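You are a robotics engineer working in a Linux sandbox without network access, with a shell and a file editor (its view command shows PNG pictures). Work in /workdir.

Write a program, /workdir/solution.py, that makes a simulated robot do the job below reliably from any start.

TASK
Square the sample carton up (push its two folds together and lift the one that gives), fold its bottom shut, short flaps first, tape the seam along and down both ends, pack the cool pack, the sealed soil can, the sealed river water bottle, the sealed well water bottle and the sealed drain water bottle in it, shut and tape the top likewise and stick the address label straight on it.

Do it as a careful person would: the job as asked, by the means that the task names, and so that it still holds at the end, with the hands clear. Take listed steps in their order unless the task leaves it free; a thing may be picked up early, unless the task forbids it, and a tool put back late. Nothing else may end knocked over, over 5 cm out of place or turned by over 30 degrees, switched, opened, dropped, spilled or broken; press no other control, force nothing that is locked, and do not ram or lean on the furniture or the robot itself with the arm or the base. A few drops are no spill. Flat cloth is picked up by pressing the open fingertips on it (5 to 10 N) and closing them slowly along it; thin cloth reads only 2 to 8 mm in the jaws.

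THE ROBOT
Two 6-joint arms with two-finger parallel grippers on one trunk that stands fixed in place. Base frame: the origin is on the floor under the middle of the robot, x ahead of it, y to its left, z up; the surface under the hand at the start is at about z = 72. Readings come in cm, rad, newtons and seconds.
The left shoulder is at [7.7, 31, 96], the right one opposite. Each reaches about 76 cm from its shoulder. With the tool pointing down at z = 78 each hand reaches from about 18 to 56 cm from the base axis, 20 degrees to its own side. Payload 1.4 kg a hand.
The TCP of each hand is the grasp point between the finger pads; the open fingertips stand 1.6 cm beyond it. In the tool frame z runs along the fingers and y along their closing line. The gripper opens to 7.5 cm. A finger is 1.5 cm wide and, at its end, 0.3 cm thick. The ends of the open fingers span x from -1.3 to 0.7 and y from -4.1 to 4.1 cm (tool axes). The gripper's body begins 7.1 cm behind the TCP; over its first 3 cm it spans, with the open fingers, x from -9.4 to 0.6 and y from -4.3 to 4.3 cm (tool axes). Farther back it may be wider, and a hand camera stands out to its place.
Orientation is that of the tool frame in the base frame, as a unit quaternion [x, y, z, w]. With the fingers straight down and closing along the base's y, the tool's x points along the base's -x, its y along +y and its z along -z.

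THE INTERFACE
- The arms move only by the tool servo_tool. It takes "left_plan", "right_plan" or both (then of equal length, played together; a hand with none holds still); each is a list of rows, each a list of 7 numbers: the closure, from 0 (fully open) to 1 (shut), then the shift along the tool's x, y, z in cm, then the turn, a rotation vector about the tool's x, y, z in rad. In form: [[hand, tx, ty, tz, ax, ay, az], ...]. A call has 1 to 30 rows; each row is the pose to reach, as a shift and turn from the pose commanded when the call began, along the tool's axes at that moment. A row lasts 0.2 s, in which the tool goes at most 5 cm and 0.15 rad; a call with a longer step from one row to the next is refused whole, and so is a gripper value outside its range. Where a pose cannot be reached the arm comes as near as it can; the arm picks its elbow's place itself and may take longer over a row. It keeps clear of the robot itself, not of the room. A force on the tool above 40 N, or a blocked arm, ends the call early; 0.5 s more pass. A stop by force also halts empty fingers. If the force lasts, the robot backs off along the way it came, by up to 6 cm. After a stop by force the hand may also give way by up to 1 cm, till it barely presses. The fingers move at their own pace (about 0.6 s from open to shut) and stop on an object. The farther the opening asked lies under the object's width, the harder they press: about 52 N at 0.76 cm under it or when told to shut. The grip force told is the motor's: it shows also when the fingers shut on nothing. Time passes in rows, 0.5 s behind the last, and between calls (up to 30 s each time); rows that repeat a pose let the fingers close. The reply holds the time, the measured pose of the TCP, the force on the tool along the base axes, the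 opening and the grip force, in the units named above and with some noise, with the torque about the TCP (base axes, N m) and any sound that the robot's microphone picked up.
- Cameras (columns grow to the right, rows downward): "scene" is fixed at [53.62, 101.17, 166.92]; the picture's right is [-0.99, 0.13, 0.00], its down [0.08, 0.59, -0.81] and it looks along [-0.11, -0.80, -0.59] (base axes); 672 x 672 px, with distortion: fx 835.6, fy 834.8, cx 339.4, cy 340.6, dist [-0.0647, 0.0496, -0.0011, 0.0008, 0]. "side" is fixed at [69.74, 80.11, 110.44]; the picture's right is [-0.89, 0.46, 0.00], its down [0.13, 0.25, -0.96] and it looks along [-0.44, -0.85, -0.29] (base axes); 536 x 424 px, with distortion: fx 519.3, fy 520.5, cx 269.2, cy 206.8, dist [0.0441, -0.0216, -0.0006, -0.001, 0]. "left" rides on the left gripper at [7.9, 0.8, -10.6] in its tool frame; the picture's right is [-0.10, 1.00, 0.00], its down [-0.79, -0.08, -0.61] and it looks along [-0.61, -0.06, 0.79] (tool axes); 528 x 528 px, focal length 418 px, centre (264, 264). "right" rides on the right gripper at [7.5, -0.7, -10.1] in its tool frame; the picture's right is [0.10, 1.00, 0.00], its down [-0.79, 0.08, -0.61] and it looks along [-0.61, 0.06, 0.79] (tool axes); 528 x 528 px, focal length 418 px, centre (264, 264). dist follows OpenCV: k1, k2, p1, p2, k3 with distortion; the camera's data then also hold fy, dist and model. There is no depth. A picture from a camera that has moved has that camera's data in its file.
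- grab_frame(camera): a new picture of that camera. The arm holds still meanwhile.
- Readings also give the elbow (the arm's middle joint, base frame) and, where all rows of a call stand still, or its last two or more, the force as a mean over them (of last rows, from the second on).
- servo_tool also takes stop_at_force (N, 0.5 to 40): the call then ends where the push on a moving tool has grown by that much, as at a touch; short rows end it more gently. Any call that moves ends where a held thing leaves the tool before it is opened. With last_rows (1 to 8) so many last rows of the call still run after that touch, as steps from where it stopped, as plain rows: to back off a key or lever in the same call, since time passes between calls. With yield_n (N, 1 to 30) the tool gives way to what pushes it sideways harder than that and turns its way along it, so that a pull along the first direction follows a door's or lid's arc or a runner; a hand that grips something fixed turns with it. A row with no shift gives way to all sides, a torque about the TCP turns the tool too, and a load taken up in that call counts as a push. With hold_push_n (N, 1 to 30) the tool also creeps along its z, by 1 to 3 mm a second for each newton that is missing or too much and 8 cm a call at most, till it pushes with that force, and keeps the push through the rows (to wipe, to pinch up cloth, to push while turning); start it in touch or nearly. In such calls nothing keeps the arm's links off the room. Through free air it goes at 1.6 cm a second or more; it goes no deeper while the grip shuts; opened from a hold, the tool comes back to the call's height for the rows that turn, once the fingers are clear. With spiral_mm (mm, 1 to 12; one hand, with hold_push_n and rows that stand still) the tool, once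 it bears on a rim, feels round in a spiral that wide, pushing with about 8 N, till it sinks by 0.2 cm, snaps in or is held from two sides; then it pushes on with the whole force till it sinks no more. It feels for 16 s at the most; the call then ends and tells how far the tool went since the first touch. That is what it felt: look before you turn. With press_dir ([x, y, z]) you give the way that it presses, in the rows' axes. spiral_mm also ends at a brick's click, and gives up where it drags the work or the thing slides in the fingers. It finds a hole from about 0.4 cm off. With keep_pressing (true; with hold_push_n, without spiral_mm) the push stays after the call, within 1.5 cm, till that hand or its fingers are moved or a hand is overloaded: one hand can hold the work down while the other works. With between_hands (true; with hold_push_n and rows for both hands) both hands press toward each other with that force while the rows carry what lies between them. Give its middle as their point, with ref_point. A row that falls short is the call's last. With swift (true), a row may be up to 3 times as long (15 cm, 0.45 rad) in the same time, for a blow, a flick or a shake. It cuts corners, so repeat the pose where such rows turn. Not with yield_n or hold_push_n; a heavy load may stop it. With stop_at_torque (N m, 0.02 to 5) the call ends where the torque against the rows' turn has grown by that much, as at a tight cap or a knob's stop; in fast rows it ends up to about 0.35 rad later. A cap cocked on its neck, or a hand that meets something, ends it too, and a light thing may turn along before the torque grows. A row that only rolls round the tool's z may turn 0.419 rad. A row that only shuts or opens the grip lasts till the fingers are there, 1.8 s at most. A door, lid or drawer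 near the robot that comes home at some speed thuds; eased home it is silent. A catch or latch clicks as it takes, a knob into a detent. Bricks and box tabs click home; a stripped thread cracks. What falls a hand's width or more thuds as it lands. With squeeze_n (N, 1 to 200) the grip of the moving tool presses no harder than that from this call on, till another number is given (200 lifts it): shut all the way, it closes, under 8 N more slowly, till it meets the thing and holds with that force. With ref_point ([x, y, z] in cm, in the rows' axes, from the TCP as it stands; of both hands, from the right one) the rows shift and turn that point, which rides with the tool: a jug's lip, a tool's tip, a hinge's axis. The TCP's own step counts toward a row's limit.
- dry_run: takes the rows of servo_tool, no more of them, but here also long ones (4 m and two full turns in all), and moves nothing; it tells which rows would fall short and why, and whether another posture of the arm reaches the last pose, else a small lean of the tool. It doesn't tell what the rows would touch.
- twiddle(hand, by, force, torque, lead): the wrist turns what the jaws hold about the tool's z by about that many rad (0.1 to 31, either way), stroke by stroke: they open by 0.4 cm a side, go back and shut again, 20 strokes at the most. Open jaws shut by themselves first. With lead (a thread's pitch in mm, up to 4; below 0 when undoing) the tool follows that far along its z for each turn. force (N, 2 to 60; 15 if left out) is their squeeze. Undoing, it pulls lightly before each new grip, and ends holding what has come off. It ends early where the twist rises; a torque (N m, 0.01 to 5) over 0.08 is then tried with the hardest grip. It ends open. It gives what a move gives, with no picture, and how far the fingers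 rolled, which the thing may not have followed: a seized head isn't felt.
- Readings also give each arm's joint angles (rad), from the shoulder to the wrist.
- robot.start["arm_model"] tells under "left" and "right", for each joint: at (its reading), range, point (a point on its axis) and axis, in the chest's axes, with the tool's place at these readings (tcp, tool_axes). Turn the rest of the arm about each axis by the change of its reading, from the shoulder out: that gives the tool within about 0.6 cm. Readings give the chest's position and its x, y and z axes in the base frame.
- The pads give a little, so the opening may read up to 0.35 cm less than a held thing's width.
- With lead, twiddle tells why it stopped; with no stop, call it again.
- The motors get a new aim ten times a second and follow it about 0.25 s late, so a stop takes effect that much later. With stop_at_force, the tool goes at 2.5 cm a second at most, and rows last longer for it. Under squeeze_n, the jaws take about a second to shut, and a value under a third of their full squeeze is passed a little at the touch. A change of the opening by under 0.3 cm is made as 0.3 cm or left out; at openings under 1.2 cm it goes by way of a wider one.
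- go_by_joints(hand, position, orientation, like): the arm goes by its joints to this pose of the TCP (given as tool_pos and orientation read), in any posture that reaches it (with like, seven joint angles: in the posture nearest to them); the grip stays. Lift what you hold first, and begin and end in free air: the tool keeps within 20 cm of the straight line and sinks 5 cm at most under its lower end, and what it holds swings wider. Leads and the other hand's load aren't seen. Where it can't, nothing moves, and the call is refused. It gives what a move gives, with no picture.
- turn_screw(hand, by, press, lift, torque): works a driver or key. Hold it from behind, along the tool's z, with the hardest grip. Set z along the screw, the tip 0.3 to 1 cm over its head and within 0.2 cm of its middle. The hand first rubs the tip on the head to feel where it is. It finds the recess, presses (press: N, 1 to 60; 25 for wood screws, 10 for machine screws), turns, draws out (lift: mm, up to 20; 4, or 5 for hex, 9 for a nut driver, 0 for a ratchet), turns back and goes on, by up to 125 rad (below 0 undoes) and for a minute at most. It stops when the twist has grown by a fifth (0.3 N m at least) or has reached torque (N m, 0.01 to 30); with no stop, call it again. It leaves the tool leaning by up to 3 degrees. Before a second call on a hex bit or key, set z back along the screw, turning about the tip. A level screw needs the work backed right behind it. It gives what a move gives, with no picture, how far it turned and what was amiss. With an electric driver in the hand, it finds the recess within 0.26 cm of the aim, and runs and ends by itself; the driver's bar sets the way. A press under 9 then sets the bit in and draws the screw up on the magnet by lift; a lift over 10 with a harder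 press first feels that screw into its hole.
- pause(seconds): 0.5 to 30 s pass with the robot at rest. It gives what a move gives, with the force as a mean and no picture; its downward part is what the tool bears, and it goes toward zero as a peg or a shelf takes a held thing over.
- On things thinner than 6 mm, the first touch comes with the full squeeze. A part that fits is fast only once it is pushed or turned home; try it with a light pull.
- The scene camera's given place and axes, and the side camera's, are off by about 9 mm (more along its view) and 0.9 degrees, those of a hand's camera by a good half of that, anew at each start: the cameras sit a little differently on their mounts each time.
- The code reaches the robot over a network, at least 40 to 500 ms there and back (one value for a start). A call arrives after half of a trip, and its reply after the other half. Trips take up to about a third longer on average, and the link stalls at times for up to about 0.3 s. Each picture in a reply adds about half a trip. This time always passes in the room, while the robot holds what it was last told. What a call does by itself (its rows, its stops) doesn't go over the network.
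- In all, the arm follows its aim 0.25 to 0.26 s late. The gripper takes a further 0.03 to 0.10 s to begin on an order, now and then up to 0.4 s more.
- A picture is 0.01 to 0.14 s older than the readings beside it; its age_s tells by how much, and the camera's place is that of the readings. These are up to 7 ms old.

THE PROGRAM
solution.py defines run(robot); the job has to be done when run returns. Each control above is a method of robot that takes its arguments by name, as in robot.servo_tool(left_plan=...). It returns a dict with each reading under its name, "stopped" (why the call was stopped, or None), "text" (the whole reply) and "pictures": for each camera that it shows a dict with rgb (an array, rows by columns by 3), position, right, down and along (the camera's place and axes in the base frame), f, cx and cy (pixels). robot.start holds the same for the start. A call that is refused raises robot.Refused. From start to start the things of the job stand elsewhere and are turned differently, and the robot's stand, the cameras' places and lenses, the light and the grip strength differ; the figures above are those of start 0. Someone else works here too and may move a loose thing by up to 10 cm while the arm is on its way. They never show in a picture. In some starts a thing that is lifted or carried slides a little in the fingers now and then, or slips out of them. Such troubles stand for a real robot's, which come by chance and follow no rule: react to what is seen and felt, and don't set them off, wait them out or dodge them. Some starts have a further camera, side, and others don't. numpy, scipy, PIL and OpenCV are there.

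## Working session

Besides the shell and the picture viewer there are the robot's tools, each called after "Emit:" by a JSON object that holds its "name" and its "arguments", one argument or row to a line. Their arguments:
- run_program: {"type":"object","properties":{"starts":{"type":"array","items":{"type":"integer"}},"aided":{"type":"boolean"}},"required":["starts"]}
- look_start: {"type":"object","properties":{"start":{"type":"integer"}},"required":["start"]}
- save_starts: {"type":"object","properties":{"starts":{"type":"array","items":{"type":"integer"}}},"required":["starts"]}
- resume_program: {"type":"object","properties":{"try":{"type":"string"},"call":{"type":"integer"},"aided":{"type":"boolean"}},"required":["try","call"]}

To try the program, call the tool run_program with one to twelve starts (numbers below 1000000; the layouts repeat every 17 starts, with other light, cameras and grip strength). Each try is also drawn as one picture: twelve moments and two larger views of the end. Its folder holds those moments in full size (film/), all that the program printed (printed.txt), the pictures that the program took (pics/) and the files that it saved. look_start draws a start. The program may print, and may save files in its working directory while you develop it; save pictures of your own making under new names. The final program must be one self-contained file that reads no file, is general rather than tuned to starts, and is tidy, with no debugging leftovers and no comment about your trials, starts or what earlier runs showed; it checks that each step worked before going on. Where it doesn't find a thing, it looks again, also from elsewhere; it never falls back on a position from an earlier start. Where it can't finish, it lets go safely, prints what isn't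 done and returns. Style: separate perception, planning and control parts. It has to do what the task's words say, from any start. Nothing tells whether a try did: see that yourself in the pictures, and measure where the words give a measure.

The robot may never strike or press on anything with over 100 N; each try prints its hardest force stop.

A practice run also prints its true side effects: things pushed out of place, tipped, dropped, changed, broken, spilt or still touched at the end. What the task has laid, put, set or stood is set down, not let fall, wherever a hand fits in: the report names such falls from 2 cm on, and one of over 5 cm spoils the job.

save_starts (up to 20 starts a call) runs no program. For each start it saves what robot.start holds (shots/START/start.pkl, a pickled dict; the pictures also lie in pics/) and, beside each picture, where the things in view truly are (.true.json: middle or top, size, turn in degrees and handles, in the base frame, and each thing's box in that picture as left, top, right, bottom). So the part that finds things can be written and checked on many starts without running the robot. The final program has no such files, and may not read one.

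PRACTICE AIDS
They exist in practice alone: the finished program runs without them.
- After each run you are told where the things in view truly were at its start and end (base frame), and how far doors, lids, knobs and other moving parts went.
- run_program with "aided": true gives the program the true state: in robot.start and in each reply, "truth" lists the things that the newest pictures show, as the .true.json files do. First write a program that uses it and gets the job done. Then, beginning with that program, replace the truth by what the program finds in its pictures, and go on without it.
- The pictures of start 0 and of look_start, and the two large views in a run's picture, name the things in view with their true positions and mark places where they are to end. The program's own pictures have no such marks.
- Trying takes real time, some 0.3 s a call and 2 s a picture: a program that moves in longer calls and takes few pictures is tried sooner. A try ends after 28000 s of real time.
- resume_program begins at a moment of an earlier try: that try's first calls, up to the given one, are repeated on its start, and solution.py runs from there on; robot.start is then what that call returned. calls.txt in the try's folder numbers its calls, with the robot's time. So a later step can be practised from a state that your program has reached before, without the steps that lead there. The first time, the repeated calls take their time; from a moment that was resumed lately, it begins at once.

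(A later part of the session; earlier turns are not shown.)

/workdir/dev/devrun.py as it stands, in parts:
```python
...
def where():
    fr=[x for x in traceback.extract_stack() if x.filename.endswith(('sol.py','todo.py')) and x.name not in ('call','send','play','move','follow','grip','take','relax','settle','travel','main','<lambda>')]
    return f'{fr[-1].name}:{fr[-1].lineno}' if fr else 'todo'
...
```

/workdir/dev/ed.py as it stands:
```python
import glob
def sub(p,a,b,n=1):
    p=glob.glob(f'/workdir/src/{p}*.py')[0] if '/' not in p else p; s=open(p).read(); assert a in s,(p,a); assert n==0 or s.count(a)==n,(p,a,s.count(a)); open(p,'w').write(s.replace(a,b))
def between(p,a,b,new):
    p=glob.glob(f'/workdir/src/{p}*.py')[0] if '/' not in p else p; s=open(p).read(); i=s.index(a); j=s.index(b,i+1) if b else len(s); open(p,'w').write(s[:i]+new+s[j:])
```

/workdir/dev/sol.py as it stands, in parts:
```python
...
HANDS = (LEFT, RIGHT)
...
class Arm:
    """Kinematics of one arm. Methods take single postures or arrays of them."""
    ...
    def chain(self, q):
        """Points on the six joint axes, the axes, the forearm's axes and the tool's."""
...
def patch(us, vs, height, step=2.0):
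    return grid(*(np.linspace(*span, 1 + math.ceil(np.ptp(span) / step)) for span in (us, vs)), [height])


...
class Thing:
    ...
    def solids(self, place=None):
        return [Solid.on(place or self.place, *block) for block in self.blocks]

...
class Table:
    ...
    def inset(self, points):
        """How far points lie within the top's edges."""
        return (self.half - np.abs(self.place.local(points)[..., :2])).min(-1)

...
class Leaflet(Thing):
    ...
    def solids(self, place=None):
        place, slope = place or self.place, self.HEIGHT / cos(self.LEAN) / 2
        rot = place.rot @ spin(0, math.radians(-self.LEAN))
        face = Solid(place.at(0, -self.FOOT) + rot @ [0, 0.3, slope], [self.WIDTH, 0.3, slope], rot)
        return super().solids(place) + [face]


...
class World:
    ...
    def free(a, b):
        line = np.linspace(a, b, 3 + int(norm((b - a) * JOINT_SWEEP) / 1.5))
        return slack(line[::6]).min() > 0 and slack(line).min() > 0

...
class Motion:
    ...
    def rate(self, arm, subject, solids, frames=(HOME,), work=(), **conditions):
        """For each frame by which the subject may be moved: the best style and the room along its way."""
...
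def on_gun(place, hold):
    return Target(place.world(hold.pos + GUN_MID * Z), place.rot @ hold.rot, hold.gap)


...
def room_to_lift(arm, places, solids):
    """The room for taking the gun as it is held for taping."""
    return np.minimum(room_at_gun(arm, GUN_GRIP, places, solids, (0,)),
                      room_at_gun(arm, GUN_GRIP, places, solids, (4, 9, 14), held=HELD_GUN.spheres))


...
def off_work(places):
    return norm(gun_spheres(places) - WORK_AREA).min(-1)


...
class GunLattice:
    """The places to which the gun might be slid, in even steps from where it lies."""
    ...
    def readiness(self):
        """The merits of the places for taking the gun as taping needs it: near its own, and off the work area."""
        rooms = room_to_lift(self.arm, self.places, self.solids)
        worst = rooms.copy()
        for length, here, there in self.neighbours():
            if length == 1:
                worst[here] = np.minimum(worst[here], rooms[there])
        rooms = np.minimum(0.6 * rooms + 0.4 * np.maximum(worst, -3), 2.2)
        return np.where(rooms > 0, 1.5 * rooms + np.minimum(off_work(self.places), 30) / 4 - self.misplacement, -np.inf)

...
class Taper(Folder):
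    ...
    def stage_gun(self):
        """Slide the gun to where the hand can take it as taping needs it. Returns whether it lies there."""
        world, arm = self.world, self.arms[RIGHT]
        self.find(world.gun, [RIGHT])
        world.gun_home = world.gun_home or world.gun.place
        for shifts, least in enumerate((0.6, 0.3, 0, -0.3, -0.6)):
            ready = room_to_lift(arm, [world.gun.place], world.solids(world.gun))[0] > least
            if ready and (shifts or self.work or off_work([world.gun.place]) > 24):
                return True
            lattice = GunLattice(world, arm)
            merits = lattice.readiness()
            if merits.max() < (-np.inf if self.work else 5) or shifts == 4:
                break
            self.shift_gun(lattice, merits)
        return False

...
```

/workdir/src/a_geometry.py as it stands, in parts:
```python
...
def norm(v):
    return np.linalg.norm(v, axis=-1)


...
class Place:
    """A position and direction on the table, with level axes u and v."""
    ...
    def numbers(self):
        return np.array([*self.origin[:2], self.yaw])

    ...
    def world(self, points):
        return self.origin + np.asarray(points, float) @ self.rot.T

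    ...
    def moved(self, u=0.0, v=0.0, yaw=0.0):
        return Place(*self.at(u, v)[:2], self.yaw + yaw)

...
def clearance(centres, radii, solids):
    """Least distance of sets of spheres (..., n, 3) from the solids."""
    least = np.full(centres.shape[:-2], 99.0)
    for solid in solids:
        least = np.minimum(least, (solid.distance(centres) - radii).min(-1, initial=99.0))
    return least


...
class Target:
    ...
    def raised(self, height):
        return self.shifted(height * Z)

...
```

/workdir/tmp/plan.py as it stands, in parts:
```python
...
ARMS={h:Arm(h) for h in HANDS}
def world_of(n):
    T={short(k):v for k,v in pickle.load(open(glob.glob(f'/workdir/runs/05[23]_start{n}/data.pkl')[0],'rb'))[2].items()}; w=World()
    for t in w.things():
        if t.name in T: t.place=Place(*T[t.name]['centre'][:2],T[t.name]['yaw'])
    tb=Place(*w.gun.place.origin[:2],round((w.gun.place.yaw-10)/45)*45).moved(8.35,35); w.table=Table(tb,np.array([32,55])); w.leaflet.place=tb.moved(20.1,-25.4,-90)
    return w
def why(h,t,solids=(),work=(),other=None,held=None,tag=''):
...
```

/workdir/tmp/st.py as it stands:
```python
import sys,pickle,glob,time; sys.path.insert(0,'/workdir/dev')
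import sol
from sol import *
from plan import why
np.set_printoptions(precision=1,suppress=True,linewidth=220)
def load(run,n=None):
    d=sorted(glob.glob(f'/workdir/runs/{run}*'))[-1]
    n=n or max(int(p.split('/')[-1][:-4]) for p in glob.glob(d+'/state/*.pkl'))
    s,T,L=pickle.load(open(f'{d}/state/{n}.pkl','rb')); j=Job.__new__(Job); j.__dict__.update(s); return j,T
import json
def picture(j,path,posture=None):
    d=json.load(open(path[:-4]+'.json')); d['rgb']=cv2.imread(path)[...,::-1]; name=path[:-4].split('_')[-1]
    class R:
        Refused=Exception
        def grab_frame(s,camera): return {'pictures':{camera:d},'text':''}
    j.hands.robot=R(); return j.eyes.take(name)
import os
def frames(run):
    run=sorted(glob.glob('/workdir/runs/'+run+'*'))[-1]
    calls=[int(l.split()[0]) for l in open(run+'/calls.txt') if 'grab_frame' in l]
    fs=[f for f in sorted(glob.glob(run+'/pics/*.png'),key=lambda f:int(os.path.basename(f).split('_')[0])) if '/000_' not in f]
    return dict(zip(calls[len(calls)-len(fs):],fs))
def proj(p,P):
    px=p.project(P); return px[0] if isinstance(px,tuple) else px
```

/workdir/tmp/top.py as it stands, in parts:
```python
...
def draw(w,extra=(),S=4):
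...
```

```bash
cd /workdir/tmp; tail -n 3 a.txt b.txt | cut -c1-250; cat > g10.py <<'EOF'
from top import *
ims=[]
for n,box in ((10,0),(12,0),(10,1)):
    w=world_of(n); w.gun_home=w.gun.place; arm=ARMS[RIGHT]; w.leaflet.place=w.leaflet.place.moved(-1,-.3)
    if box: w.items=[]; w.carton=Box(Place(42,-10,-60),90); w.carton.angles=dict(zip(SIDES,(80,45,80,45.)))
    L=GunLattice(w,arm); m=L.readiness(); S=w.solids(w.gun)
    for i in np.argsort(-m)[:6]: p=L.places[i]; print(n,p.numbers,round(m[i],1),room_to_lift(arm,[p],S),off_work([p]))
    p=L.places[m.argmax()]
    for up in (0,4,9,14): why(RIGHT,on_gun(p,GUN_GRIP).raised(up),S,held=HELD_GUN.spheres if up else None,tag=up)
    ims.append(draw(w,[(s,(0,160,0)) for s in w.gun.solids(p)])[240:])
cv2.imwrite('z.png',np.hstack(ims))
EOF
python3 g10.py
```

```text
==> a.txt <==
4 [  8.2 -47.2 -35. ]  | t5 m8.8 h 8 8 [  8.2 -53.2  17.5] lift 2.6 min 1.0 off 50  | back h 8 8 mis 0.00 min 1.0
6 [ 18.8 -43.7 -35. ]  | t5 m8.8 h 7 9 [ 20.3 -49.7  25. ] lift 2.9 min 1.9 off 41  | back h 7 9 mis 0.00 min 1.9
7 [ 44.2 -27.6  10. ]  | t4 m7.1 h 0 7 [ 45.7 -36.6  47.5] lift 2.8 min 1.9 off 23  | back h 0 7 mis 0.00 min 1.9

==> b.txt <==
14 [ 15.3 -47.2 -35. ]  | t6 m9.1 h 7 9 [ 15.3 -53.2  17.5] lift 2.9 min 0.9 off 47  | back h 7 8 mis 0.00 min 1.7
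15 [ 49.2 -57.6  10. ]  | t2 m10.3 h 0 3 [ 49.2 -57.6  25. ] lift 3.6 min 5.8 off 45  | back h 0 3 mis 0.00 min 5.8
16 [  4.7 -57.8 -35. ]
10 [ 20.7 -44.1  55. ] 4.6 [0.7] [30.]
10 [ 20.7 -42.6  55. ] 4.3 [0.7] [28.6]
10 [ 14.7 -53.1  70. ] 4.1 [0.5] [39.4]
10 [ 20.7 -38.1  47.5] -inf [-4.3] [25.6]
10 [ 20.7 -38.1  55. ] -inf [-3.5] [24.6]
10 [  22.2  -41.1 -140. ] -inf [-0.9] [26.5]
    0 {'trunk': 2.5, 'solids': 0.9, 'all': 0.9} [-73.  32. 131.  26.  78.  51.]
    4 {'trunk': 2.4, 'solids': 2.7, 'all': 0.7} [-73.  24. 130.  35.  78.  51.]
    9 {'trunk': 2.5, 'all': 0.7} [-73.  16. 127.  47.  78.  51.]
    14 {'all': 1.9} [-73.   9. 121.  58.  78.  51.]
12 [ 20.7 -44.1  55. ] 4.6 [0.7] [30.]
12 [ 20.7 -42.6  55. ] 4.3 [0.7] [28.6]
12 [ 14.7 -53.1  70. ] 4.1 [0.5] [39.4]
12 [ 20.7 -41.1  55. ] -inf [-0.6] [27.2]
12 [ 20.7 -41.1  62.5] -inf [0.1] [26.5]
12 [  22.2  -41.1 -140. ] -inf [-0.9] [26.5]
    0 {'trunk': 2.5, 'solids': 0.9, 'all': 0.9} [-73.  32. 131.  26.  78.  51.]
    4 {'trunk': 2.4, 'solids': 2.7, 'all': 0.7} [-73.  24. 130.  35.  78.  51.]
    9 {'trunk': 2.5, 'all': 0.7} [-73.  16. 127.  47.  78.  51.]
    14 {'all': 1.9} [-73.   9. 121.  58.  78.  51.]
10 [ 20.7 -44.1  55. ] 4.6 [0.7] [30.]
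10 [  23.7  -36.6 -110. ] 4.3 [1.2] [23.6]
10 [ 20.7 -42.6  55. ] 4.3 [0.7] [28.6]
10 [ 14.7 -53.1  70. ] 4.1 [0.5] [39.4]
10 [ 25.2 -35.1 -95. ] 4.1 [1.1] [24.3]
10 [  23.7  -36.6 -102.5] 4.0 [0.7] [24.9]
    0 {'trunk': 2.5, 'solids': 0.9, 'all': 0.9} [-73.  32. 131.  26.  78.  51.]
    4 {'trunk': 2.4, 'solids': 2.7, 'all': 0.7} [-73.  24. 130.  35.  78.  51.]
    9 {'trunk': 2.5, 'all': 0.7} [-73.  16. 127.  47.  78.  51.]
    14 {'all': 1.9} [-73.   9. 121.  58.  78.  51.]
```

```bash
cd /workdir/dev; python3 - <<'EOF'
from ed import *
sub('n_',"if merits.max() < (-np.inf if self.work else 5) or shifts == 4:","if merits.max() == -np.inf or shifts == 4:")
sub('g_gun',"""        rooms = np.minimum(0.6 * rooms + 0.4 * np.maximum(worst, -3), 2.2)
        return np.where(rooms > 0, 1.5 * rooms + np.minimum(off_work(self.places), 30) / 4 - self.misplacement, -np.inf)""","""        rooms, off = np.minimum(0.7 * rooms + 0.3 * np.maximum(worst, -3), 2.2), off_work(self.places)
        return np.where((rooms > -0.4) & (off > 20), 1.5 * rooms + np.minimum(off, 30) / 4 - self.misplacement, -np.inf)""")
EOF
./build; cd ..; cat src/l_erect.py | grep -v '^\s*$'; awk '/^== checkpoint .* 2 make room/{p=1} p' runs/132_start52/log.txt | cut -c1-210 | head -40
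```

```text
AJAR = 28                                # a tube that is sheared flatter than this can't be stood up
class Erector(Packer):
    """From the flat carton to the square tube, standing bottom up."""
    def style(self, motion, subject, **conditions):
        """The best style for a motion among the things as they stand."""
        solids = self.world.solids(self.world.carton)
        (style,), (room,) = motion.rate(self.arms[motion.hand], subject, solids, **conditions)
        if room < -1:
            raise Setback('no room for the hand')
        return style
    def way(self, motion, subject, **conditions):
        return motion.way(subject, *self.style(motion, subject, **conditions))
    def slide_flat(self, goal):
        """Slide the flat carton to a place under a fingertip of each hand."""
        hands, world, flat = self.hands, self.world, self.world.carton
        for _ in range(5):
            if flat.place.moved(8).distance(goal.moved(8)) < 1.2 and abs(wrap(flat.place.yaw - goal.yaw)) < 4:
                return
            path, ways = slide_path(world, goal), None
            for count in (9, 5) if path else ():
                ways = ways or plan_slide(world, self.arms, path[:count], world.solids(flat))
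            if not ways:
                raise Setback('no way to slide the carton')
            self.approach(**{hand: way[0].raised(5) for hand, way in ways.items()})
            self.confirm(flat, *HANDS)
            hands.move(**{hand: way[0].raised(1.2) for hand, way in ways.items()})
            hands.move(CREEP, ramp=0.7, **{hand: [way[0], way[0].pushing(-4 * Z)] for hand, way in ways.items()})
            hands.move(1.2, **{hand: [b.pushing(2.2 * unit(b.pos - a.pos + 1e-6) - 4 * Z) for a, b in zip(way, way[1:])]
                               for hand, way in ways.items()})
            hands.move(**{hand: [way[-1], way[-1].raised(7)] for hand, way in ways.items()})
            flat.place = path[len(ways[LEFT]) - 1]
            self.find(flat)
    def pop_open(self, flat, start):
        """Press the right fold against the left fingertip and lift it. Returns the carton's place if it gave.
        Only a push near the seam between the two layers opens the carton; a lower one clamps it shut.
        """
        hands = self.hands
        hands.skim(RIGHT, start, -8 * flat.u)
        touch = Target.tip(hands.pose(RIGHT).point(), start.rot)
        flat, lifted = flat.moved(flat.local(touch.point())[0] - 0.2 - FLAT_ENDS[1]), touch.raised(2.5)
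        hands.move(0.5, right=[touch.pushing(-3 * flat.u), lifted.pushing(-5 * flat.u)])
        if hands.lag(RIGHT) @ flat.u > -1.2:
            hands.move(0.6, right=[lifted.pushing(-16 * flat.u), prising(flat, 22, start.rot),
                                           prising(flat, 38, start.rot)])
            if norm(hands.pose(RIGHT).point() - flat.at(FLAT_ENDS[0])) < 38.1:
                return flat
            hands.move(0.6, right=[lifted.pushing(-3 * flat.u), touch.pushing(-3 * flat.u)])
        else:
            hands.move(0.6, right=lifted.shifted(2 * flat.u))
        hands.move(0.6, right=touch.shifted(2 * flat.u + 0.5 * Z))
        return None
    def prise_flat(self, stop, lift):
        """Set a fingertip on the table beyond each fold and make the right fold give. Returns the carton's place."""
        hands, flat = self.hands, self.world.flat.place
        self.approach(left=stop[0], right=lift[0])
        self.confirm(self.world.flat, *HANDS)
        hands.move(1.0, left=stop[1].raised(1.3), right=lift[1].raised(1.3))
        hands.move(CREEP, left=stop[1].raised(-0.6), right=lift[1].raised(-0.6))
        floor, rot = hands.pose(RIGHT).point()[2], lift[0].rot
        hands.move(CREEP, left=stop[1].shifted(hands.lag(LEFT) - 0.9 * Z), right=lift[1].raised(floor - TABLE_Z + 1.2))
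        for height in (0.84, 0.98, 0.7, 0.9, 0.6):
            opened = self.pop_open(flat, Target.tip([*hands.targets[RIGHT].point()[:2], floor + height], rot))
            if opened:
                return opened
        raise Setback('the fold does not give')
    def reach_folds(self, stop, rot):
        """Set a fingertip at each fold of a tube that is only ajar."""
        hands, tube = self.hands, self.world.carton
        self.approach(left=stop[0], right=Target.tip(fold_arc(tube.place, tube.shear, 19) + 3 * Z, rot, 0))
        self.confirm_box(*HANDS)
        hands.move(1.0, left=stop[1].raised(1.3), right=Target.tip(fold_arc(tube.place, tube.shear, 18), rot))
        hands.move(CREEP, left=stop[1].raised(-0.9), right=prising(tube.place, tube.shear, rot).slack())
    def square_up(self):
        """Push the carton's folds together and lift the right one, till the tube stays open."""
        hands, carton = self.hands, self.world.carton
        stop, lift = self.way(STOP_FOLD, carton.place), self.way(LIFT_FOLD, carton.place)
        rot = lift[0].rot
        if carton is self.world.flat:
            place, reached = self.prise_flat(stop, lift), 38
        else:
            place, reached = carton.place, carton.shear
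            self.reach_folds(stop, rot)
        self.world.carton = Box(place, TUBE_SHEAR, lying=True)
        hands.move(1.0, right=[prising(place, angle, rot) for angle in np.linspace(reached + 12, 110, 5)])
        back = [(angle, 15.9) for angle in range(100, 49, -10)] + [(42, 17.5), (40, 21)]
        hands.move(1.0, right=[Target.tip(fold_arc(place, *stop), rot) for stop in back])
        hands.move(left=[stop[1].raised(2), stop[0].raised(8).shifted(-3 * place.u)],
                   right=Target.tip(fold_arc(place, 45, 27), rot))
    def open_carton(self):
        world = self.world
        if world.carton is world.flat:
            self.slide_flat(self.flat_place)
        if world.carton is world.flat or world.carton.lying and world.carton.shear < AJAR:
            self.square_up()
            if self.find_box(15, 3).shear < AJAR:
                raise Setback('the carton has closed again')
    def stand_up(self):
        """Stand the lying tube on its top flaps at the work place."""
        self.open_carton()
        lying = self.world.carton
        if lying.lying:
            room, hand, style, standing = plan_raising(self.arms, lying, self.holding_place(), self.world.solids(lying))
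            if room < -1:
                raise Setback('no room to stand the carton up')
            needed = raising_zone(lying, hand, style, standing, berth=1)
            with suppress(Setback):
                for item in in_the_way(self.world, needed):
                    self.put_aside(item, np.vstack([needed, self.zone]))
            self.raise_by_flap(hand, standing, *style)
            if self.find_box(15, 8, or_else=[lying]).lying:
                raise Setback('the carton does not stand')
    def raise_by_flap(self, hand, standing, dip, skew, roll):
        """Lift the lying carton by its uppermost flap, carry it to its place and set it down on end."""
        hands, lying = self.hands, self.world.carton
        fork = fork_flap(lying, dip, skew, roll)
        self.approach(**{hand: fork[0]})
        self.confirm_box(hand)
        hands.move(1.2, **{hand: fork[1:]})
        hands.grip(hand, 0)
        if hands.gap(hand) < 0.12:
            raise Setback('the flap is not in the fingers')
        self.world.carton = standing
        hands.move(1.5, 5, **{hand: carry_tube(lying, standing, skew, roll)})
        hands.grip(hand, 2.0)
        upright = raised_flap(lying_like(standing), 88, 72, skew, roll).opened(3.5)
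        hands.move(1.0, **{hand: [upright, upright.raised(FORK_DEPTH + 3)]})
    def holding_place(self):
        return plan_holding(self.world, self.arms, self.work)[0]
    def hold_square(self):
        """Pinch both short flaps and pull the tube square."""
        hands, box, place = self.hands, self.world.carton, self.holding_place()
        self.approach(**{hand: pinch_end(box, hand).opened(5).backed(PINCH_HOVER) for hand in HANDS})
        self.confirm_box(*HANDS)
        hands.move(1.2, **{hand: pinch_end(box, hand).opened(5) for hand in HANDS})
        hands.move(rest=4, **{hand: pinch_end(box, hand) for hand in HANDS})
        if min(map(hands.gap, HANDS)) < 0.12:
            raise Setback('a short flap is not in the fingers')
        stages = [box.at(box.place.toward(place, 0.5), (box.shear + 90) / 2), box.at(place, 90),
                  box.at(place.moved(yaw=-8), 100), box.at(place, 92)]
        hands.move(1.2, 5, **{hand: [pinch_end(stage, hand) for stage in stages] for hand in HANDS})
        lag = sum(map(hands.lag, HANDS)) / 2
        self.world.carton = box.at(place.moved(v=0.7 * lag @ place.v), 90)
== checkpoint 128 2 make room  cpu=21 t=292
#130 approach:2320 L 30,-8,78 e-0.2,0.1,0.1 a0 g0.0 
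   T [25.0, -15.9, 72.2] yaw -125 tilt 0 | Bw=178 Lw=2
#131 approach:2320 R 27,-31,78 e-0.0,0.1,0.1 a0 g0.0 
#135 slide_flat:2651 L 30,-8,74 e-0.2,0.1,0.1 a0 g0.0 | R 27,-31,74 e-0.4,0.2,-0.1 a0 g0.0 
#136 slide_flat:2652 L 30,-8,73 e-0.3,0.0,0.2 a1 g0.0 F0,0,-4 | R 27,-31,73 e-0.5,0.2,0.3 a0 g0.0 F0,0,-4 
#137 slide_flat:2653 L 28,-1,73 e2.2,-7.0,0.6 a3 g0.0 F-0,-2,-4 | R 49,-10,73 e-21.7,-21.0,0.6 a28 g0.0 F2,2,-4 STOP stopped in row 2 (right hand): the force on the tool passed its limit at 44 N (the reading
   T [25.7, -15.8, 72.2] yaw -124 tilt 0 |
Setback while trying to square the carton up: stopped in row 2 (right hand): the force on the tool passed its limit at 44 N (the readings are from after the stop); the commanded pose is now the measured one
#139 let_go:3331 L 30,-8,74 e-0.4,0.0,-0.4 a1 g0.0 | R 28,-31,74 e0.0,0.1,-0.0 a0 g0.0 
#140 withdraw:2327 R 28,-31,74 e0.8,0.0,0.2 a2 g1.6 
#141 withdraw:2335 R 26,-30,78 e-0.7,0.2,-0.2 a1 g1.6 
#142 withdraw:2335 R 26,-30,84 e-0.5,0.1,-0.3 a1 g1.6 
#143 withdraw:2327 L 30,-8,74 e-0.5,-0.1,-0.3 a1 g1.6 
#144 withdraw:2335 L 30,-6,78 e-0.4,0.2,-0.8 a2 g1.6 
#145 park:2311 L 37,51,111 e0.2,-0.5,0.8 a1 g1.6 
#146 anchor left [-0.2  0.2  0.5] None 
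#147 park:2311 R 37,-51,111 e-0.1,-0.1,-0.9 a2 g1.6 
#148 anchor right [-0.  -0.1 -0.2] None 
#150 look_at:2362 L 25,3,97 e-0.2,-0.1,-0.1 a1 g7.5 
   box  [  25.4  -15.6 -123.4    3.2   -0.     0.     1.    -0.8] err [-0.2  0.2  1.6  1.2 -0.   0.   1.  -0.8] (np.float64(0.8959731543624161), 2)
#153 look_at:2362 L 15,-4,100 e0.1,-0.2,-0.0 a0 g7.5 
   find carton [  25.6  -15.6 -123.6] err [0.  0.2 1.4] [0.57, 1.08]
#156 approach:2320 L 31,-8,78 e-0.0,0.1,0.1 a0 g0.0 
#157 approach:2320 R 28,-31,78 e-0.0,-0.1,0.0 a0 g0.0 
#161 slide_flat:2651 L 31,-8,74 e0.0,-0.1,0.1 a1 g0.0 | R 28,-31,74 e-0.4,0.1,-0.1 a1 g0.0 
#162 slide_flat:2652 L 31,-8,73 e-0.1,-0.1,0.1 a1 g0.0 F0,0,-4 | R 28,-31,73 e-0.4,0.1,0.3 a0 g0.0 F0,0,-4 
#163 slide_flat:2653 L 28,-1,73 e2.7,-6.9,0.4 a3 g0.0 F-0,-2,-4 | R 49,-10,73 e-21.3,-21.1,0.7 a28 g0.0 F2,2,-4 STOP stopped in row 2 (right hand): the force on the tool passed its limit at 45 N (the reading
Setback while trying to square the carton up: stopped in row 2 (right hand): the force on the tool passed its limit at 45 N (the readings are from after the stop); the commanded pose is now the measured one
#165 let_go:3331 L 31,-8,73 e-0.1,0.0,-0.2 a0 g0.0 | R 28,-31,74 e-0.0,0.1,-0.1 a0 g0.0 
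#166 withdraw:2327 R 28,-31,74 e0.6,0.1,0.2 a1 g1.6 
#167 withdraw:2335 R 27,-31,78 e-0.7,0.2,-0.3 a2 g1.6 
#168 withdraw:2335 R 27,-31,84 e-0.5,0.1,-0.3 a2 g1.6 
#169 withdraw:2327 L 31,-8,73 e-0.1,-0.0,-0.2 a1 g1.6 
#170 withdraw:2335 L 31,-6,78 e-0.1,0.3,-0.8 a1 g1.6 
#171 park:2311 L 37,51,111 e0.0,-0.1,0.3 a1 g1.6 
#172 anchor left [-0.2  0.2  0.2] None 
#173 park:2311 R 37,-51,111 e0.2,-0.2,-1.0 a2 g1.6 
#174 anchor right [ 0.1 -0.2 -0.7] None 
#176 look_at:2362 L 20,4,97 e0.0,-0.1,-0.2 a0 g7.5 
```

```bash
cd /workdir/tmp; cat > s1.py <<'EOF'
from st import *
import glob
a={h:Arm(h) for h in HANDS}
def rad(h,q): return norm((a[h].chain(q)[0][4]-a[h].base)[:2])
F=pickle.load(open('/workdir/runs/132_start52/free.pkl','rb'))
for f in F:
    if f[4].startswith('slide_flat') : print(f[0],f[4],np.degrees(f[1]),round(rad(f[0],f[1]),1))
print()
for d in sorted(glob.glob('/workdir/runs/1[23]*/free.pkl')):
    F=pickle.load(open(d,'rb')); R=sorted((round(rad(f[0],f[1]),1),f[0][0],f[4].split(':')[0]) for f in F if not f[4].startswith(('look','park','surv')))
    if len(R)>50: print(d.split('/')[3],*[f'{r:.0f}{h}:{n[:9]}' for r,h,n in R[:5]])
EOF
python3 s1.py; grep -h "passed its limit" ../runs/1[23]*/log.txt | cut -c1-150
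```

```text
left slide_flat:2651 [ 58.   45.7  94.2  22.   78.7 -28.7] 43.6
right slide_flat:2651 [-10.3   5.2 167.2  -8.   96.6  84.1] 15.6
left slide_flat:2651 [ 57.3  46.2  93.2  22.5  79.7 -28.7] 43.9
right slide_flat:2651 [ -9.9   5.9 166.3  -7.9  96.6  84.2] 16.0
left slide_flat:2651 [ 56.1  46.1  93.3  22.4  79.7 -28.7] 43.8
right slide_flat:2651 [ -9.5   6.6 165.5  -7.7  96.6  84.3] 16.3
left slide_flat:2655 [ 55.4  26.3 109.2  25.2  79.6 -28.8] 37.6
right slide_flat:2655 [21.5 38.9 91.2 32.8 97.5 87. ] 43.4
left slide_flat:2651 [ 63.5  38.3 110.6  14.5 102.5 -21.5] 38.3
right slide_flat:2651 [  0.5  31.1 123.    8.1  88.   -0.7] 34.0
left slide_flat:2655 [ 65.3  28.4 107.9  25.7 102.5 -21.4] 38.1
right slide_flat:2655 [ -1.3  17.6 123.5  19.8  88.   -0.7] 32.5

120_start2 29r:todo 29r:todo 29r:todo 29r:todo 29r:todo
122_start4 24r:let_go 24r:withdraw 26r:release_g 26r:grasp_gun 26r:descend
123_start17 22r:slide_fla 22r:approach 29r:release_g 29r:shift_gun 30l:withdraw
123_start20 10r:let_go 10r:withdraw 11r:withdraw 12r:withdraw 17r:approach
123_start22 19r:slide_fla 19r:approach 28l:withdraw 28l:withdraw 28l:withdraw
124_start17 43r:todo 43r:todo 44r:todo 44r:todo 44r:todo
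126_start24 21l:approach 22l:approach 23r:let_go 23r:square_up 23r:withdraw
126_start25 15r:approach 15r:approach 18r:approach 19r:approach 21r:approach
126_start28 14r:approach 16r:slide_fla 16r:approach 17r:slide_fla 17r:approach
126_start30 20r:slide_fla 20r:approach 22r:approach 23r:approach 24r:let_go
126_start33 16r:let_go 16r:withdraw 17r:approach 19r:hold_squa 19r:hold_squa
126_start34 12r:approach 12r:let_go 12r:withdraw 12r:withdraw 15r:approach
126_start35 14r:withdraw 14r:withdraw 15r:let_go 15r:withdraw 15r:approach
126_start39 17r:slide_fla 17r:approach 18r:approach 19r:let_go 19r:withdraw
129_start30 26r:grasp_gun 26r:grasp_gun 26r:grasp_gun 26r:descend 26r:descend
130_start30 26r:release_g 27r:grasp_gun 27r:descend 27r:descend 27r:grasp_gun
132_start36 9r:let_go 9r:withdraw 18r:slide_fla 18r:approach 20r:set_item
132_start37 18r:slide_fla 18r:approach 19r:approach 21r:hold_squa 21r:hold_squa
132_start38 21r:slide_fla 21r:approach 23r:approach 24r:set_item 24r:set_item
132_start40 27r:grasp_gun 29r:withdraw 29r:withdraw 29r:descend 29r:grasp_gun
132_start41 10r:let_go 10r:withdraw 20l:let_go 20l:withdraw 21r:approach
132_start42 16r:approach 22r:slide_fla 22r:approach 24r:slide_fla 24r:approach
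132_start43 25r:approach 25r:approach 25l:take_labe 26l:pinch_lon 27l:finish_lo
132_start48 20r:slide_fla 20r:approach 22r:approach 22r:approach 23r:descend
132_start49 13r:let_go 13r:withdraw 19r:slide_fla 25r:approach 25r:slide_fla
132_start51 17r:approach 19r:approach 19r:approach 21r:grasp_gun 22r:set_item
132_start52 15r:withdraw 15r:withdraw 15r:withdraw 15r:withdraw 16r:slide_fla
132_start56 10r:let_go 10r:withdraw 10r:let_go 10r:withdraw 14r:let_go
135_start38 29l:let_go 29l:withdraw 29l:let_go 29l:let_go 29l:withdraw
#126 slide_flat:2622 L 30,-8,73 e-0.2,-0.1,0.1 a1 g0.0 F0,0,-4 | R 27,-31,73 e0.2,0.2,0.5 a1 g0.0 F0,0,-4 STOP stopped in row 12 (right hand): the for
Setback while trying to square the carton up: stopped in row 12 (right hand): the force on the tool passed its limit at 43 N (the readings are from af
#137 slide_flat:2653 L 28,-1,73 e2.2,-7.0,0.6 a3 g0.0 F-0,-2,-4 | R 49,-10,73 e-21.7,-21.0,0.6 a28 g0.0 F2,2,-4 STOP stopped in row 2 (right hand): th
Setback while trying to square the carton up: stopped in row 2 (right hand): the force on the tool passed its limit at 44 N (the readings are from aft
#163 slide_flat:2653 L 28,-1,73 e2.7,-6.9,0.4 a3 g0.0 F-0,-2,-4 | R 49,-10,73 e-21.3,-21.1,0.7 a28 g0.0 F2,2,-4 STOP stopped in row 2 (right hand): th
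Setback while trying to square the carton up: stopped in row 2 (right hand): the force on the tool passed its limit at 45 N (the readings are from aft
```

```bash
cd /workdir/tmp; cat > s1.py <<'EOF'
from st import *
import glob,collections
D=collections.defaultdict(list)
for d in sorted(glob.glob('/workdir/runs/1[23]*/free.pkl')):
    F=pickle.load(open(d,'rb')); M={}
    for f in F: k=f[4].split(':')[0]; M[k]=max(M.get(k,0),np.degrees(f[1][2]))
    for k,v in M.items(): D[k].append(round(v))
for k,v in D.items():
    if max(v)>148: print(k,sorted(v)[::-1][:12])
EOF
python3 s1.py; sed -n 1,34p ../src/b_robot.py
```

```text
approach [170, 168, 168, 165, 165, 164, 164, 161, 160, 160, 159, 158]
descend [152, 146, 143, 143, 141, 137, 137, 136, 136, 136, 134, 134]
ends [152, 149, 149, 139, 137, 132, 125, 122, 121, 119, 116, 112]
take_label [150, 123, 108, 106, 104, 103, 102, 85]
let_go [171, 169, 167, 146, 146, 144, 143, 142, 141, 140, 139, 138]
withdraw [171, 169, 167, 152, 151, 147, 146, 145, 144, 142, 141, 140]
survey [159, 158, 157, 155, 155, 155, 154, 152, 150, 149, 149, 149]
take_item [152, 146, 144, 143, 141, 137, 135, 126, 117, 117, 114, 114]
set_item [154, 150, 143, 143, 141, 135, 129, 129, 127, 120, 117, 116]
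slide_flat [168, 167, 167, 163, 163, 163, 162, 162, 161, 159, 159, 158]
prise_flat [152, 150, 146, 146, 146, 145, 145, 144, 142, 141, 141, 141]
skim [152, 150, 146, 146, 145, 144, 141, 136, 131, 123, 116, 105]
back_up [153, 152, 151, 145, 144, 144, 144, 143, 143, 141, 139, 139]
fold_backed [153, 152, 151, 145, 145, 144, 144, 144, 143, 141, 139, 139]
pinch_long [154, 151, 148, 147, 145, 144, 144, 143, 142, 142, 138, 138]
finish_long [156, 152, 152, 151, 150, 150, 149, 149, 148, 147, 147, 146]
lay_on_side [151, 139, 137, 135, 134, 133, 133, 131, 128, 127]
reach_folds [151, 143, 136]
# =====================================================================================================
# Model of the robot
# =====================================================================================================

JOINT_LOW = np.array([-2.583, -1.536, 0.035, -1.536, 0.035, -2.059])
JOINT_HIGH = np.array([3.019, 2.059, 3.054, 1.536, 3.107, 2.059])
STIFFNESS = np.array([80, 80, 80, 10, 10, 10.0])                    # N m / rad
STICTION = np.radians([0.3, 0.55, 0.5, 0.35, 0.5, 0.45])            # how far a moving joint trails
FLEX = np.array([1, 1, 1, 3, 3, 3]) / 1000                          # rad / N m, unseen by the motors
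PLAY = np.array([2.6, 2.6, 2.6, 2, 4.5, 4.5]) / 1000                # rad to either side, unseen too
UPPER_ARM, FOREARM, WRIST = 26.4, np.array([24.5, 0, 6.0]), 7.4
TCP = np.array([4.4, 0, 16.63])                                     # from the wrist, in tool axes
FULL_GAP = 7.5

# Spheres that cover the hand: x, y, z, radius. A finger's y counts from its pad.
FINGER = np.array([
    [0.1, 0.2, 1.15, 0.5], [-0.1, 0.3, 0.2, 0.75], [-1.4, 0.3, -0.3, 0.6], [-0.3, 0.5, -1.2, 1.0],
    [-2.4, 0.5, -1.4, 0.9], [-0.6, 0.9, -2.9, 1.4], [-3.0, 0.8, -3.0, 1.3], [-5.2, 0.8, -3.4, 1.1],
    [-7.3, 1.0, -4.4, 1.1], [-0.8, 1.4, -5.0, 1.7], [-3.5, 1.4, -5.0, 1.7], [-6.2, 1.4, -5.4, 1.6],
    [-8.4, 1.5, -5.2, 1.3], [-0.9, 2.0, -6.6, 1.7], [-8.0, 2.0, -6.4, 1.6]])
PALM = np.array([[x, y, -7.6, 1.9] for x in (-1, -4.4, -7.8) for y in (-3, 0, 3)] + [
    [-8, 0, -10.3, 2], [-4.4, 0, -11, 3.1], [-4.4, 0, -14, 3.1], [-4.4, 0, -17, 3.3],
    [1, 0, -12.2, 0.9], [4.5, 0, -12.2, 0.9], [8.2, 0, -12, 1.9]])
HAND = np.vstack([FINGER, FINGER * [1, -1, 1, 1], PALM])
HAND_SIDE = np.r_[np.ones(len(FINGER)), -np.ones(len(FINGER)), np.zeros(len(PALM))]
RADII = np.r_[HAND[:, 3], 3.3, 3.8, 3.5, 4.0, [3.2] * 5, 4.5, [3.3] * 4]
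WIDE_RADII = RADII + np.r_[np.zeros(len(HAND) + 3), [3.0] * 6, 5.0, np.zeros(4)]         # kept between the two arms
FROM_TIP = np.r_[norm(HAND[:, :3] - TIP), np.full(len(RADII) - len(HAND), 20.0)]

BEAM = Solid([3.8, 0, 82.4], [11.9, 43.3, 2.6])
TRUNK = [BEAM, Solid.post(0, 0, 6.5, 0, 85), Solid.post(-3.5, 0, 2.5, 85, 170)]
SHOULDERS = [Solid.post(6, y, 4.5, 85, 99) for y in (30, -30)]
```

```bash
cd /workdir; sed -i 's/JOINT_HIGH = np.array(\[3.019, 2.059, 3.054, 1.536, 3.107, 2.059\])/JOINT_HIGH = np.array([3.019, 2.059, 2.86, 1.536, 3.107, 2.059])     # a fully folded elbow reads false forces/' src/b_robot.py; dev/build; grep "^F " runs/132_start52/log.txt runs/126_start35/log.txt runs/123_start18/log.txt; awk '/^== checkpoint .* 2 make room/{p=1} p' runs/132_start52/log.txt | cut -c1-200 | grep -v "withdraw\|park\|anchor" | sed -n '26,62p'; dev/summ 126_start35; dev/summ 123_start18
```

```text
runs/132_start52/log.txt:F [ 40. -14. -45.] W [ 42. -16. -60.] gun [ -2.7 -50.8 352.5] [  2.  -48.2 326.6]
runs/126_start35/log.txt:F [ 40. -14. -45.] W [ 42. -16. -60.] gun [ -2.9 -51.  355.7] [  2.  -48.  327.3]
#182 approach:2320 L 31,-8,78 e0.1,-0.0,0.2 a0 g0.0 
#183 approach:2320 R 28,-31,78 e0.1,0.1,-0.1 a0 g0.0 
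#187 slide_flat:2651 L 31,-8,74 e0.1,0.0,0.3 a0 g0.0 | R 28,-31,74 e-0.1,0.1,-0.0 a0 g0.0 
#188 slide_flat:2652 L 31,-8,73 e0.1,0.0,0.1 a0 g0.0 F0,0,-4 | R 28,-31,73 e-0.4,0.2,0.3 a0 g0.0 F0,0,-4 
#189 slide_flat:2653 L 28,-1,73 e0.1,0.1,0.1 a1 g0.0 F-0,-2,-4 | R 49,-10,73 e0.7,0.2,0.6 a2 g0.0 F2,2,-4 
   T [34.9, -8.0, 72.2] yaw -50 tilt 0 |
#190 slide_flat:2653 L 28,-2,73 e0.2,-0.3,0.1 a1 g0.0 F-0,-2,-4 | R 50,-9,73 e0.7,0.3,0.6 a2 g0.0 F2,2,-4 
   T [35.5, -8.5, 72.2] yaw -45 tilt 0 |
#191 slide_flat:2655 L 28,-2,80 e0.0,0.1,-0.2 a1 g0.0 | R 50,-9,80 e-0.0,0.1,-0.4 a1 g0.0 
#193 look_at:2362 R 35,-20,105 e0.1,0.0,-0.0 a0 g7.5 
   find carton [ 35.7  -7.9 -43.6] err [0.2 0.6 1.4] [0.95, 1.05]
#195 approach:2320 L 29,-2,78 e-0.1,0.0,0.1 a0 g0.0 
#196 approach:2320 R 42,-29,78 e-0.1,0.0,0.0 a0 g0.0 
#200 slide_flat:2651 L 29,-2,74 e-0.1,0.0,0.1 a0 g0.0 | R 42,-29,74 e-0.1,0.0,-0.0 a0 g0.0 
#201 slide_flat:2652 L 29,-2,73 e-0.1,0.1,0.2 a0 g0.0 F0,0,-4 | R 42,-29,73 e-0.1,-0.0,0.5 a0 g0.0 F0,0,-4 
#202 slide_flat:2653 L 28,-2,73 e0.3,-0.2,0.1 a1 g0.0 F-2,-0,-4 | R 40,-29,73 e1.0,0.2,0.7 a2 g0.0 F-2,-1,-4 
   T [34.8, -8.8, 72.2] yaw -45 tilt 0 |
#203 slide_flat:2655 L 28,-2,80 e0.1,0.2,-0.1 a1 g0.0 | R 40,-29,80 e-0.0,-0.1,-0.1 a0 g0.0 
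#205 look_at:2362 R 35,-32,95 e-0.0,-0.0,-0.1 a0 g7.5 
   find carton [ 35.1  -8.9 -43.1] err [ 0.4 -0.1  1.9] [0.9, 0.74]
Setback while trying to square the carton up: no room for the hand
#208 let_go:3331 L 28,-2,80 e0.1,0.2,-0.1 a1 g0.0 | R 35,-32,95 e-0.0,-0.0,-0.1 a0 g7.5 
#214 look_at:2362 R 35,-33,98 e-0.1,0.1,-0.0 a0 g7.5 
   box  [ 34.6  -8.5 -43.2   2.5  -1.9   0.3  -0.4   0.3] err [-0.1  0.3  1.8  0.5 -1.9  0.3 -0.4  0.3] (np.float64(0.7226890756302521), 2)
#217 look_at:2362 R 34,-24,102 e-0.1,-0.0,-0.2 a0 g7.5 
   find carton [ 34.9  -8.4 -43.5] err [0.2 0.4 1.5] [0.97, 0.99]
Setback while trying to square the carton up: no room for the hand
   off leafl[ 1.3 -0.3  1.6] tape [ 0.9 -0.9  1.5] cool [-0.5  1.5  2. ]
== checkpoint 219 2 square the carton up FAILED cpu=6 t=454
#221 let_go:3331 L 37,51,111 e-0.1,-0.0,0.2 a0 g1.6 | R 34,-24,102 e-0.1,-0.0,-0.2 a0 g7.5 
#226 look_at:2362 R 5,-49,94 e-0.0,0.0,0.0 a0 g7.5 
   find tape gun [ -2.8 -50.9 352.3] err [ 0.8 -1.   1.3] [0.79, 0.54]
#228 grasp_gun:2955 R 9,-57,81 e0.0,0.2,-0.1 a0 g4.6 
#231 descend:768 R 10,-56,76 e0.0,0.2,0.0 a0 g4.6 
#232 descend:770 R 10,-56,75 e0.0,0.1,-0.0 a1 g4.6 
#233 grasp_gun:2959 R 10,-56,75 e-0.0,0.2,-0.1 a1 g2.4 
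#234 shift_gun:2972 R 9,-59,75 e-0.4,-0.3,0.0 a1 g2.3 
--- 126_start35: 1@46 2@118 2@195 end@217 
Setback while trying to square the carton up: stopped in row 12 (right hand): the force on the tool passed its limit at 43 N (the readings are from af
Setback while trying to square the carton up: a pose is out of reach
Setback while trying to square the carton up: a pose is out of reach
Setback while trying to square the carton up: a pose is out of reach
== checkpoint 195 2 square the carton up FAILED cpu=6 t=438
Not done: square the carton up; stand it up; fold the short bottom flaps; fold the long bottom flaps; tape the bottom; turn the box over; pack the sam
--- 123_start18: 1@43 1@103 end@108 
Setback while trying to make room: no room to work in
Setback while trying to make room: no room to work in
Setback while trying to make room: no room to work in
Setback while trying to make room: no room to work in
== checkpoint 103 1 make room FAILED cpu=34 t=257
Not done: make room; square the carton up; stand it up; fold the short bottom flaps; fold the long bottom flaps; tape the bottom; turn the box over; p
```

```bash
cd /workdir/tmp; cat > f9.py <<'EOF'
from top import *
n=int(sys.argv[1]); w=world_of(n); w.gun_home=w.gun.place; w.leaflet.place=w.leaflet.place.moved(-1,-.3); w.gun.place=Place(-4.9,-51.7,-12.5); w.items=[]
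print(w.feeder.place.numbers,w.leaflet.place.numbers,w.table.place.numbers)
fixtures, sheet = w.fixtures(), patch(FLAT_ENDS, (-FLAT_SIDE, FLAT_SIDE), 0.6, 3.0)
tips = np.array([[FLAT_ENDS[0] - 3, 0, 0], [FLAT_ENDS[1] + 3, 0, 0], [0, FLAT_SIDE, 0]])
for yaw in range(-147,-30,6):
    P=[Place(x,y,yaw).moved(-8) for x in np.arange(24,54,1.) for y in np.arange(-32,10,1.)]
    R={'tips':np.array([w.table.inset(p.world(tips)).min()-1 for p in P]),'beam':np.array([p.world(sheet)[:,0].min()-15.7 for p in P]),'fix':np.array([clearance(p.world(sheet),0.,fixtures) for p in P])}
    ok=(R['tips']>0)&(R['fix']>.3)&(R['beam']>-4); P=[p for p,o in zip(P,ok) if o]; R={k:v[ok] for k,v in R.items()}
    if not P: print(yaw,'none'); continue
    st={}
    for k,m in (('stop',STOP_FOLD),('lift',LIFT_FOLD)): st[k],R[k]=m.rate(ARMS[m.hand],HOME,fixtures,P)
    R['fork']=np.maximum(*(FORK_FLAP[h].rate(ARMS[h],Box(HOME.moved(*DRIFT),TUBE_SHEAR,True),fixtures,P)[1] for h in HANDS))
    A=np.min(list(R.values()),0); i=A.argmax(); B=np.min([v for k,v in R.items() if k not in('beam','fork')],0); i2=B.argmax()
    for i in {i,i2}: print(yaw,len(P),P[i].moved(8).numbers[:2],{k:round(float(v[i]),1) for k,v in R.items()},st['stop'][i],st['lift'][i])
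EOF
python3 f9.py 1
```

```text
[  50.     6.5 -146. ] [  28.5  -59.6 -135. ] [ 31.8 -28.4 -45. ]
-147 18 [ 36. -20.] {'tips': 19.4, 'beam': -3.3, 'fix': 0.6, 'stop': -14.2, 'lift': -3.9, 'fork': 4.9} (46, 42) (60, 0)
-141 13 [ 36. -19.] {'tips': 20.7, 'beam': -3.2, 'fix': 0.8, 'stop': -5.8, 'lift': -3.5, 'fork': 4.2} (46, 42) (60, 15)
-135 14 [ 36. -18.] {'tips': 21.1, 'beam': -2.8, 'fix': 0.4, 'stop': -1.7, 'lift': -2.5, 'fork': 3.8} (60, 42) (60, 15)
-129 3 [ 35. -17.] {'tips': 21.2, 'beam': -3.2, 'fix': 0.5, 'stop': -4.3, 'lift': -2.6, 'fork': 4.0} (60, 15) (60, 30)
-123 none
-117 none
-111 none
-105 none
-99 10 [ 29. -17.] {'tips': 7.8, 'beam': -2.7, 'fix': 0.4, 'stop': 2.1, 'lift': -1.6, 'fork': -2.0} (46, 15) (46, 68)
-93 39 [ 32. -18.] {'tips': 8.8, 'beam': 2.2, 'fix': 0.4, 'stop': 2.5, 'lift': -1.0, 'fork': -1.0} (52, 30) (60, 68)
-93 39 [29. -9.] {'tips': 0.3, 'beam': -0.8, 'fix': 1.1, 'stop': 2.4, 'lift': 0.1, 'fork': -2.9} (52, 0) (60, 0)
-87 52 [ 31. -10.] {'tips': 0.7, 'beam': 1.2, 'fix': 0.5, 'stop': 2.3, 'lift': 0.8, 'fork': -1.3} (52, 0) (60, 42)
-87 52 [ 30. -17.] {'tips': 5.0, 'beam': 0.2, 'fix': 2.0, 'stop': 1.8, 'lift': -0.9, 'fork': -0.9} (52, -20) (60, 68)
-81 43 [ 32. -11.] {'tips': 0.7, 'beam': 0.3, 'fix': 0.9, 'stop': 1.8, 'lift': 0.3, 'fork': -0.9} (52, -20) (46, 68)
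-75 43 [ 34. -13.] {'tips': 2.2, 'beam': 0.6, 'fix': 1.1, 'stop': 1.8, 'lift': 0.5, 'fork': -0.1} (52, -20) (60, 0)
-75 43 [ 34. -12.] {'tips': 1.5, 'beam': 0.6, 'fix': 0.7, 'stop': 1.8, 'lift': 0.8, 'fork': -1.1} (52, -20) (60, 0)
-69 39 [ 36. -13.] {'tips': 2.5, 'beam': 1.0, 'fix': 0.6, 'stop': 1.5, 'lift': 0.4, 'fork': -0.0} (52, -35) (60, 30)
-69 39 [ 35. -12.] {'tips': 1.1, 'beam': 0.0, 'fix': 0.9, 'stop': 1.5, 'lift': 0.8, 'fork': -0.1} (52, -35) (60, 15)
-63 26 [ 37. -14.] {'tips': 3.1, 'beam': 0.7, 'fix': 1.5, 'stop': 1.5, 'lift': 0.8, 'fork': 0.8} (52, -35) (60, 68)
-63 26 [ 37. -13.] {'tips': 2.4, 'beam': 0.7, 'fix': 1.0, 'stop': 1.5, 'lift': 0.8, 'fork': 0.8} (52, -35) (60, 55)
-57 38 [ 39. -13.] {'tips': 3.2, 'beam': 1.6, 'fix': 0.7, 'stop': 0.8, 'lift': 0.6, 'fork': 2.8} (46, -35) (60, 68)
-51 74 [ 37. -12.] {'tips': 0.7, 'beam': -1.2, 'fix': 2.1, 'stop': -0.2, 'lift': 0.8, 'fork': 3.1} (60, 42) (52, 68)
-51 74 [ 38. -14.] {'tips': 2.8, 'beam': -0.2, 'fix': 2.4, 'stop': -0.2, 'lift': -0.3, 'fork': 4.4} (60, 42) (60, 68)
-45 110 [ 38. -11.] {'tips': 0.6, 'beam': -0.8, 'fix': 0.3, 'stop': -0.3, 'lift': 0.8, 'fork': 4.3} (60, 30) (60, 68)
-45 110 [ 39. -12.] {'tips': 2.0, 'beam': 0.2, 'fix': 0.6, 'stop': -0.5, 'lift': 0.0, 'fork': 3.8} (52, 30) (60, 68)
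-39 134 [ 39. -13.] {'tips': 2.8, 'beam': -0.1, 'fix': 0.8, 'stop': -0.7, 'lift': -1.0, 'fork': 5.1} (60, 15) (60, 68)
-39 134 [ 38. -11.] {'tips': 0.7, 'beam': -1.1, 'fix': 0.4, 'stop': -0.7, 'lift': 0.8, 'fork': 4.2} (60, 15) (60, 68)
-33 144 [ 39. -13.] {'tips': 3.2, 'beam': -0.2, 'fix': 0.8, 'stop': -0.9, 'lift': -0.9, 'fork': 3.1} (46, 0) (60, 68)
```

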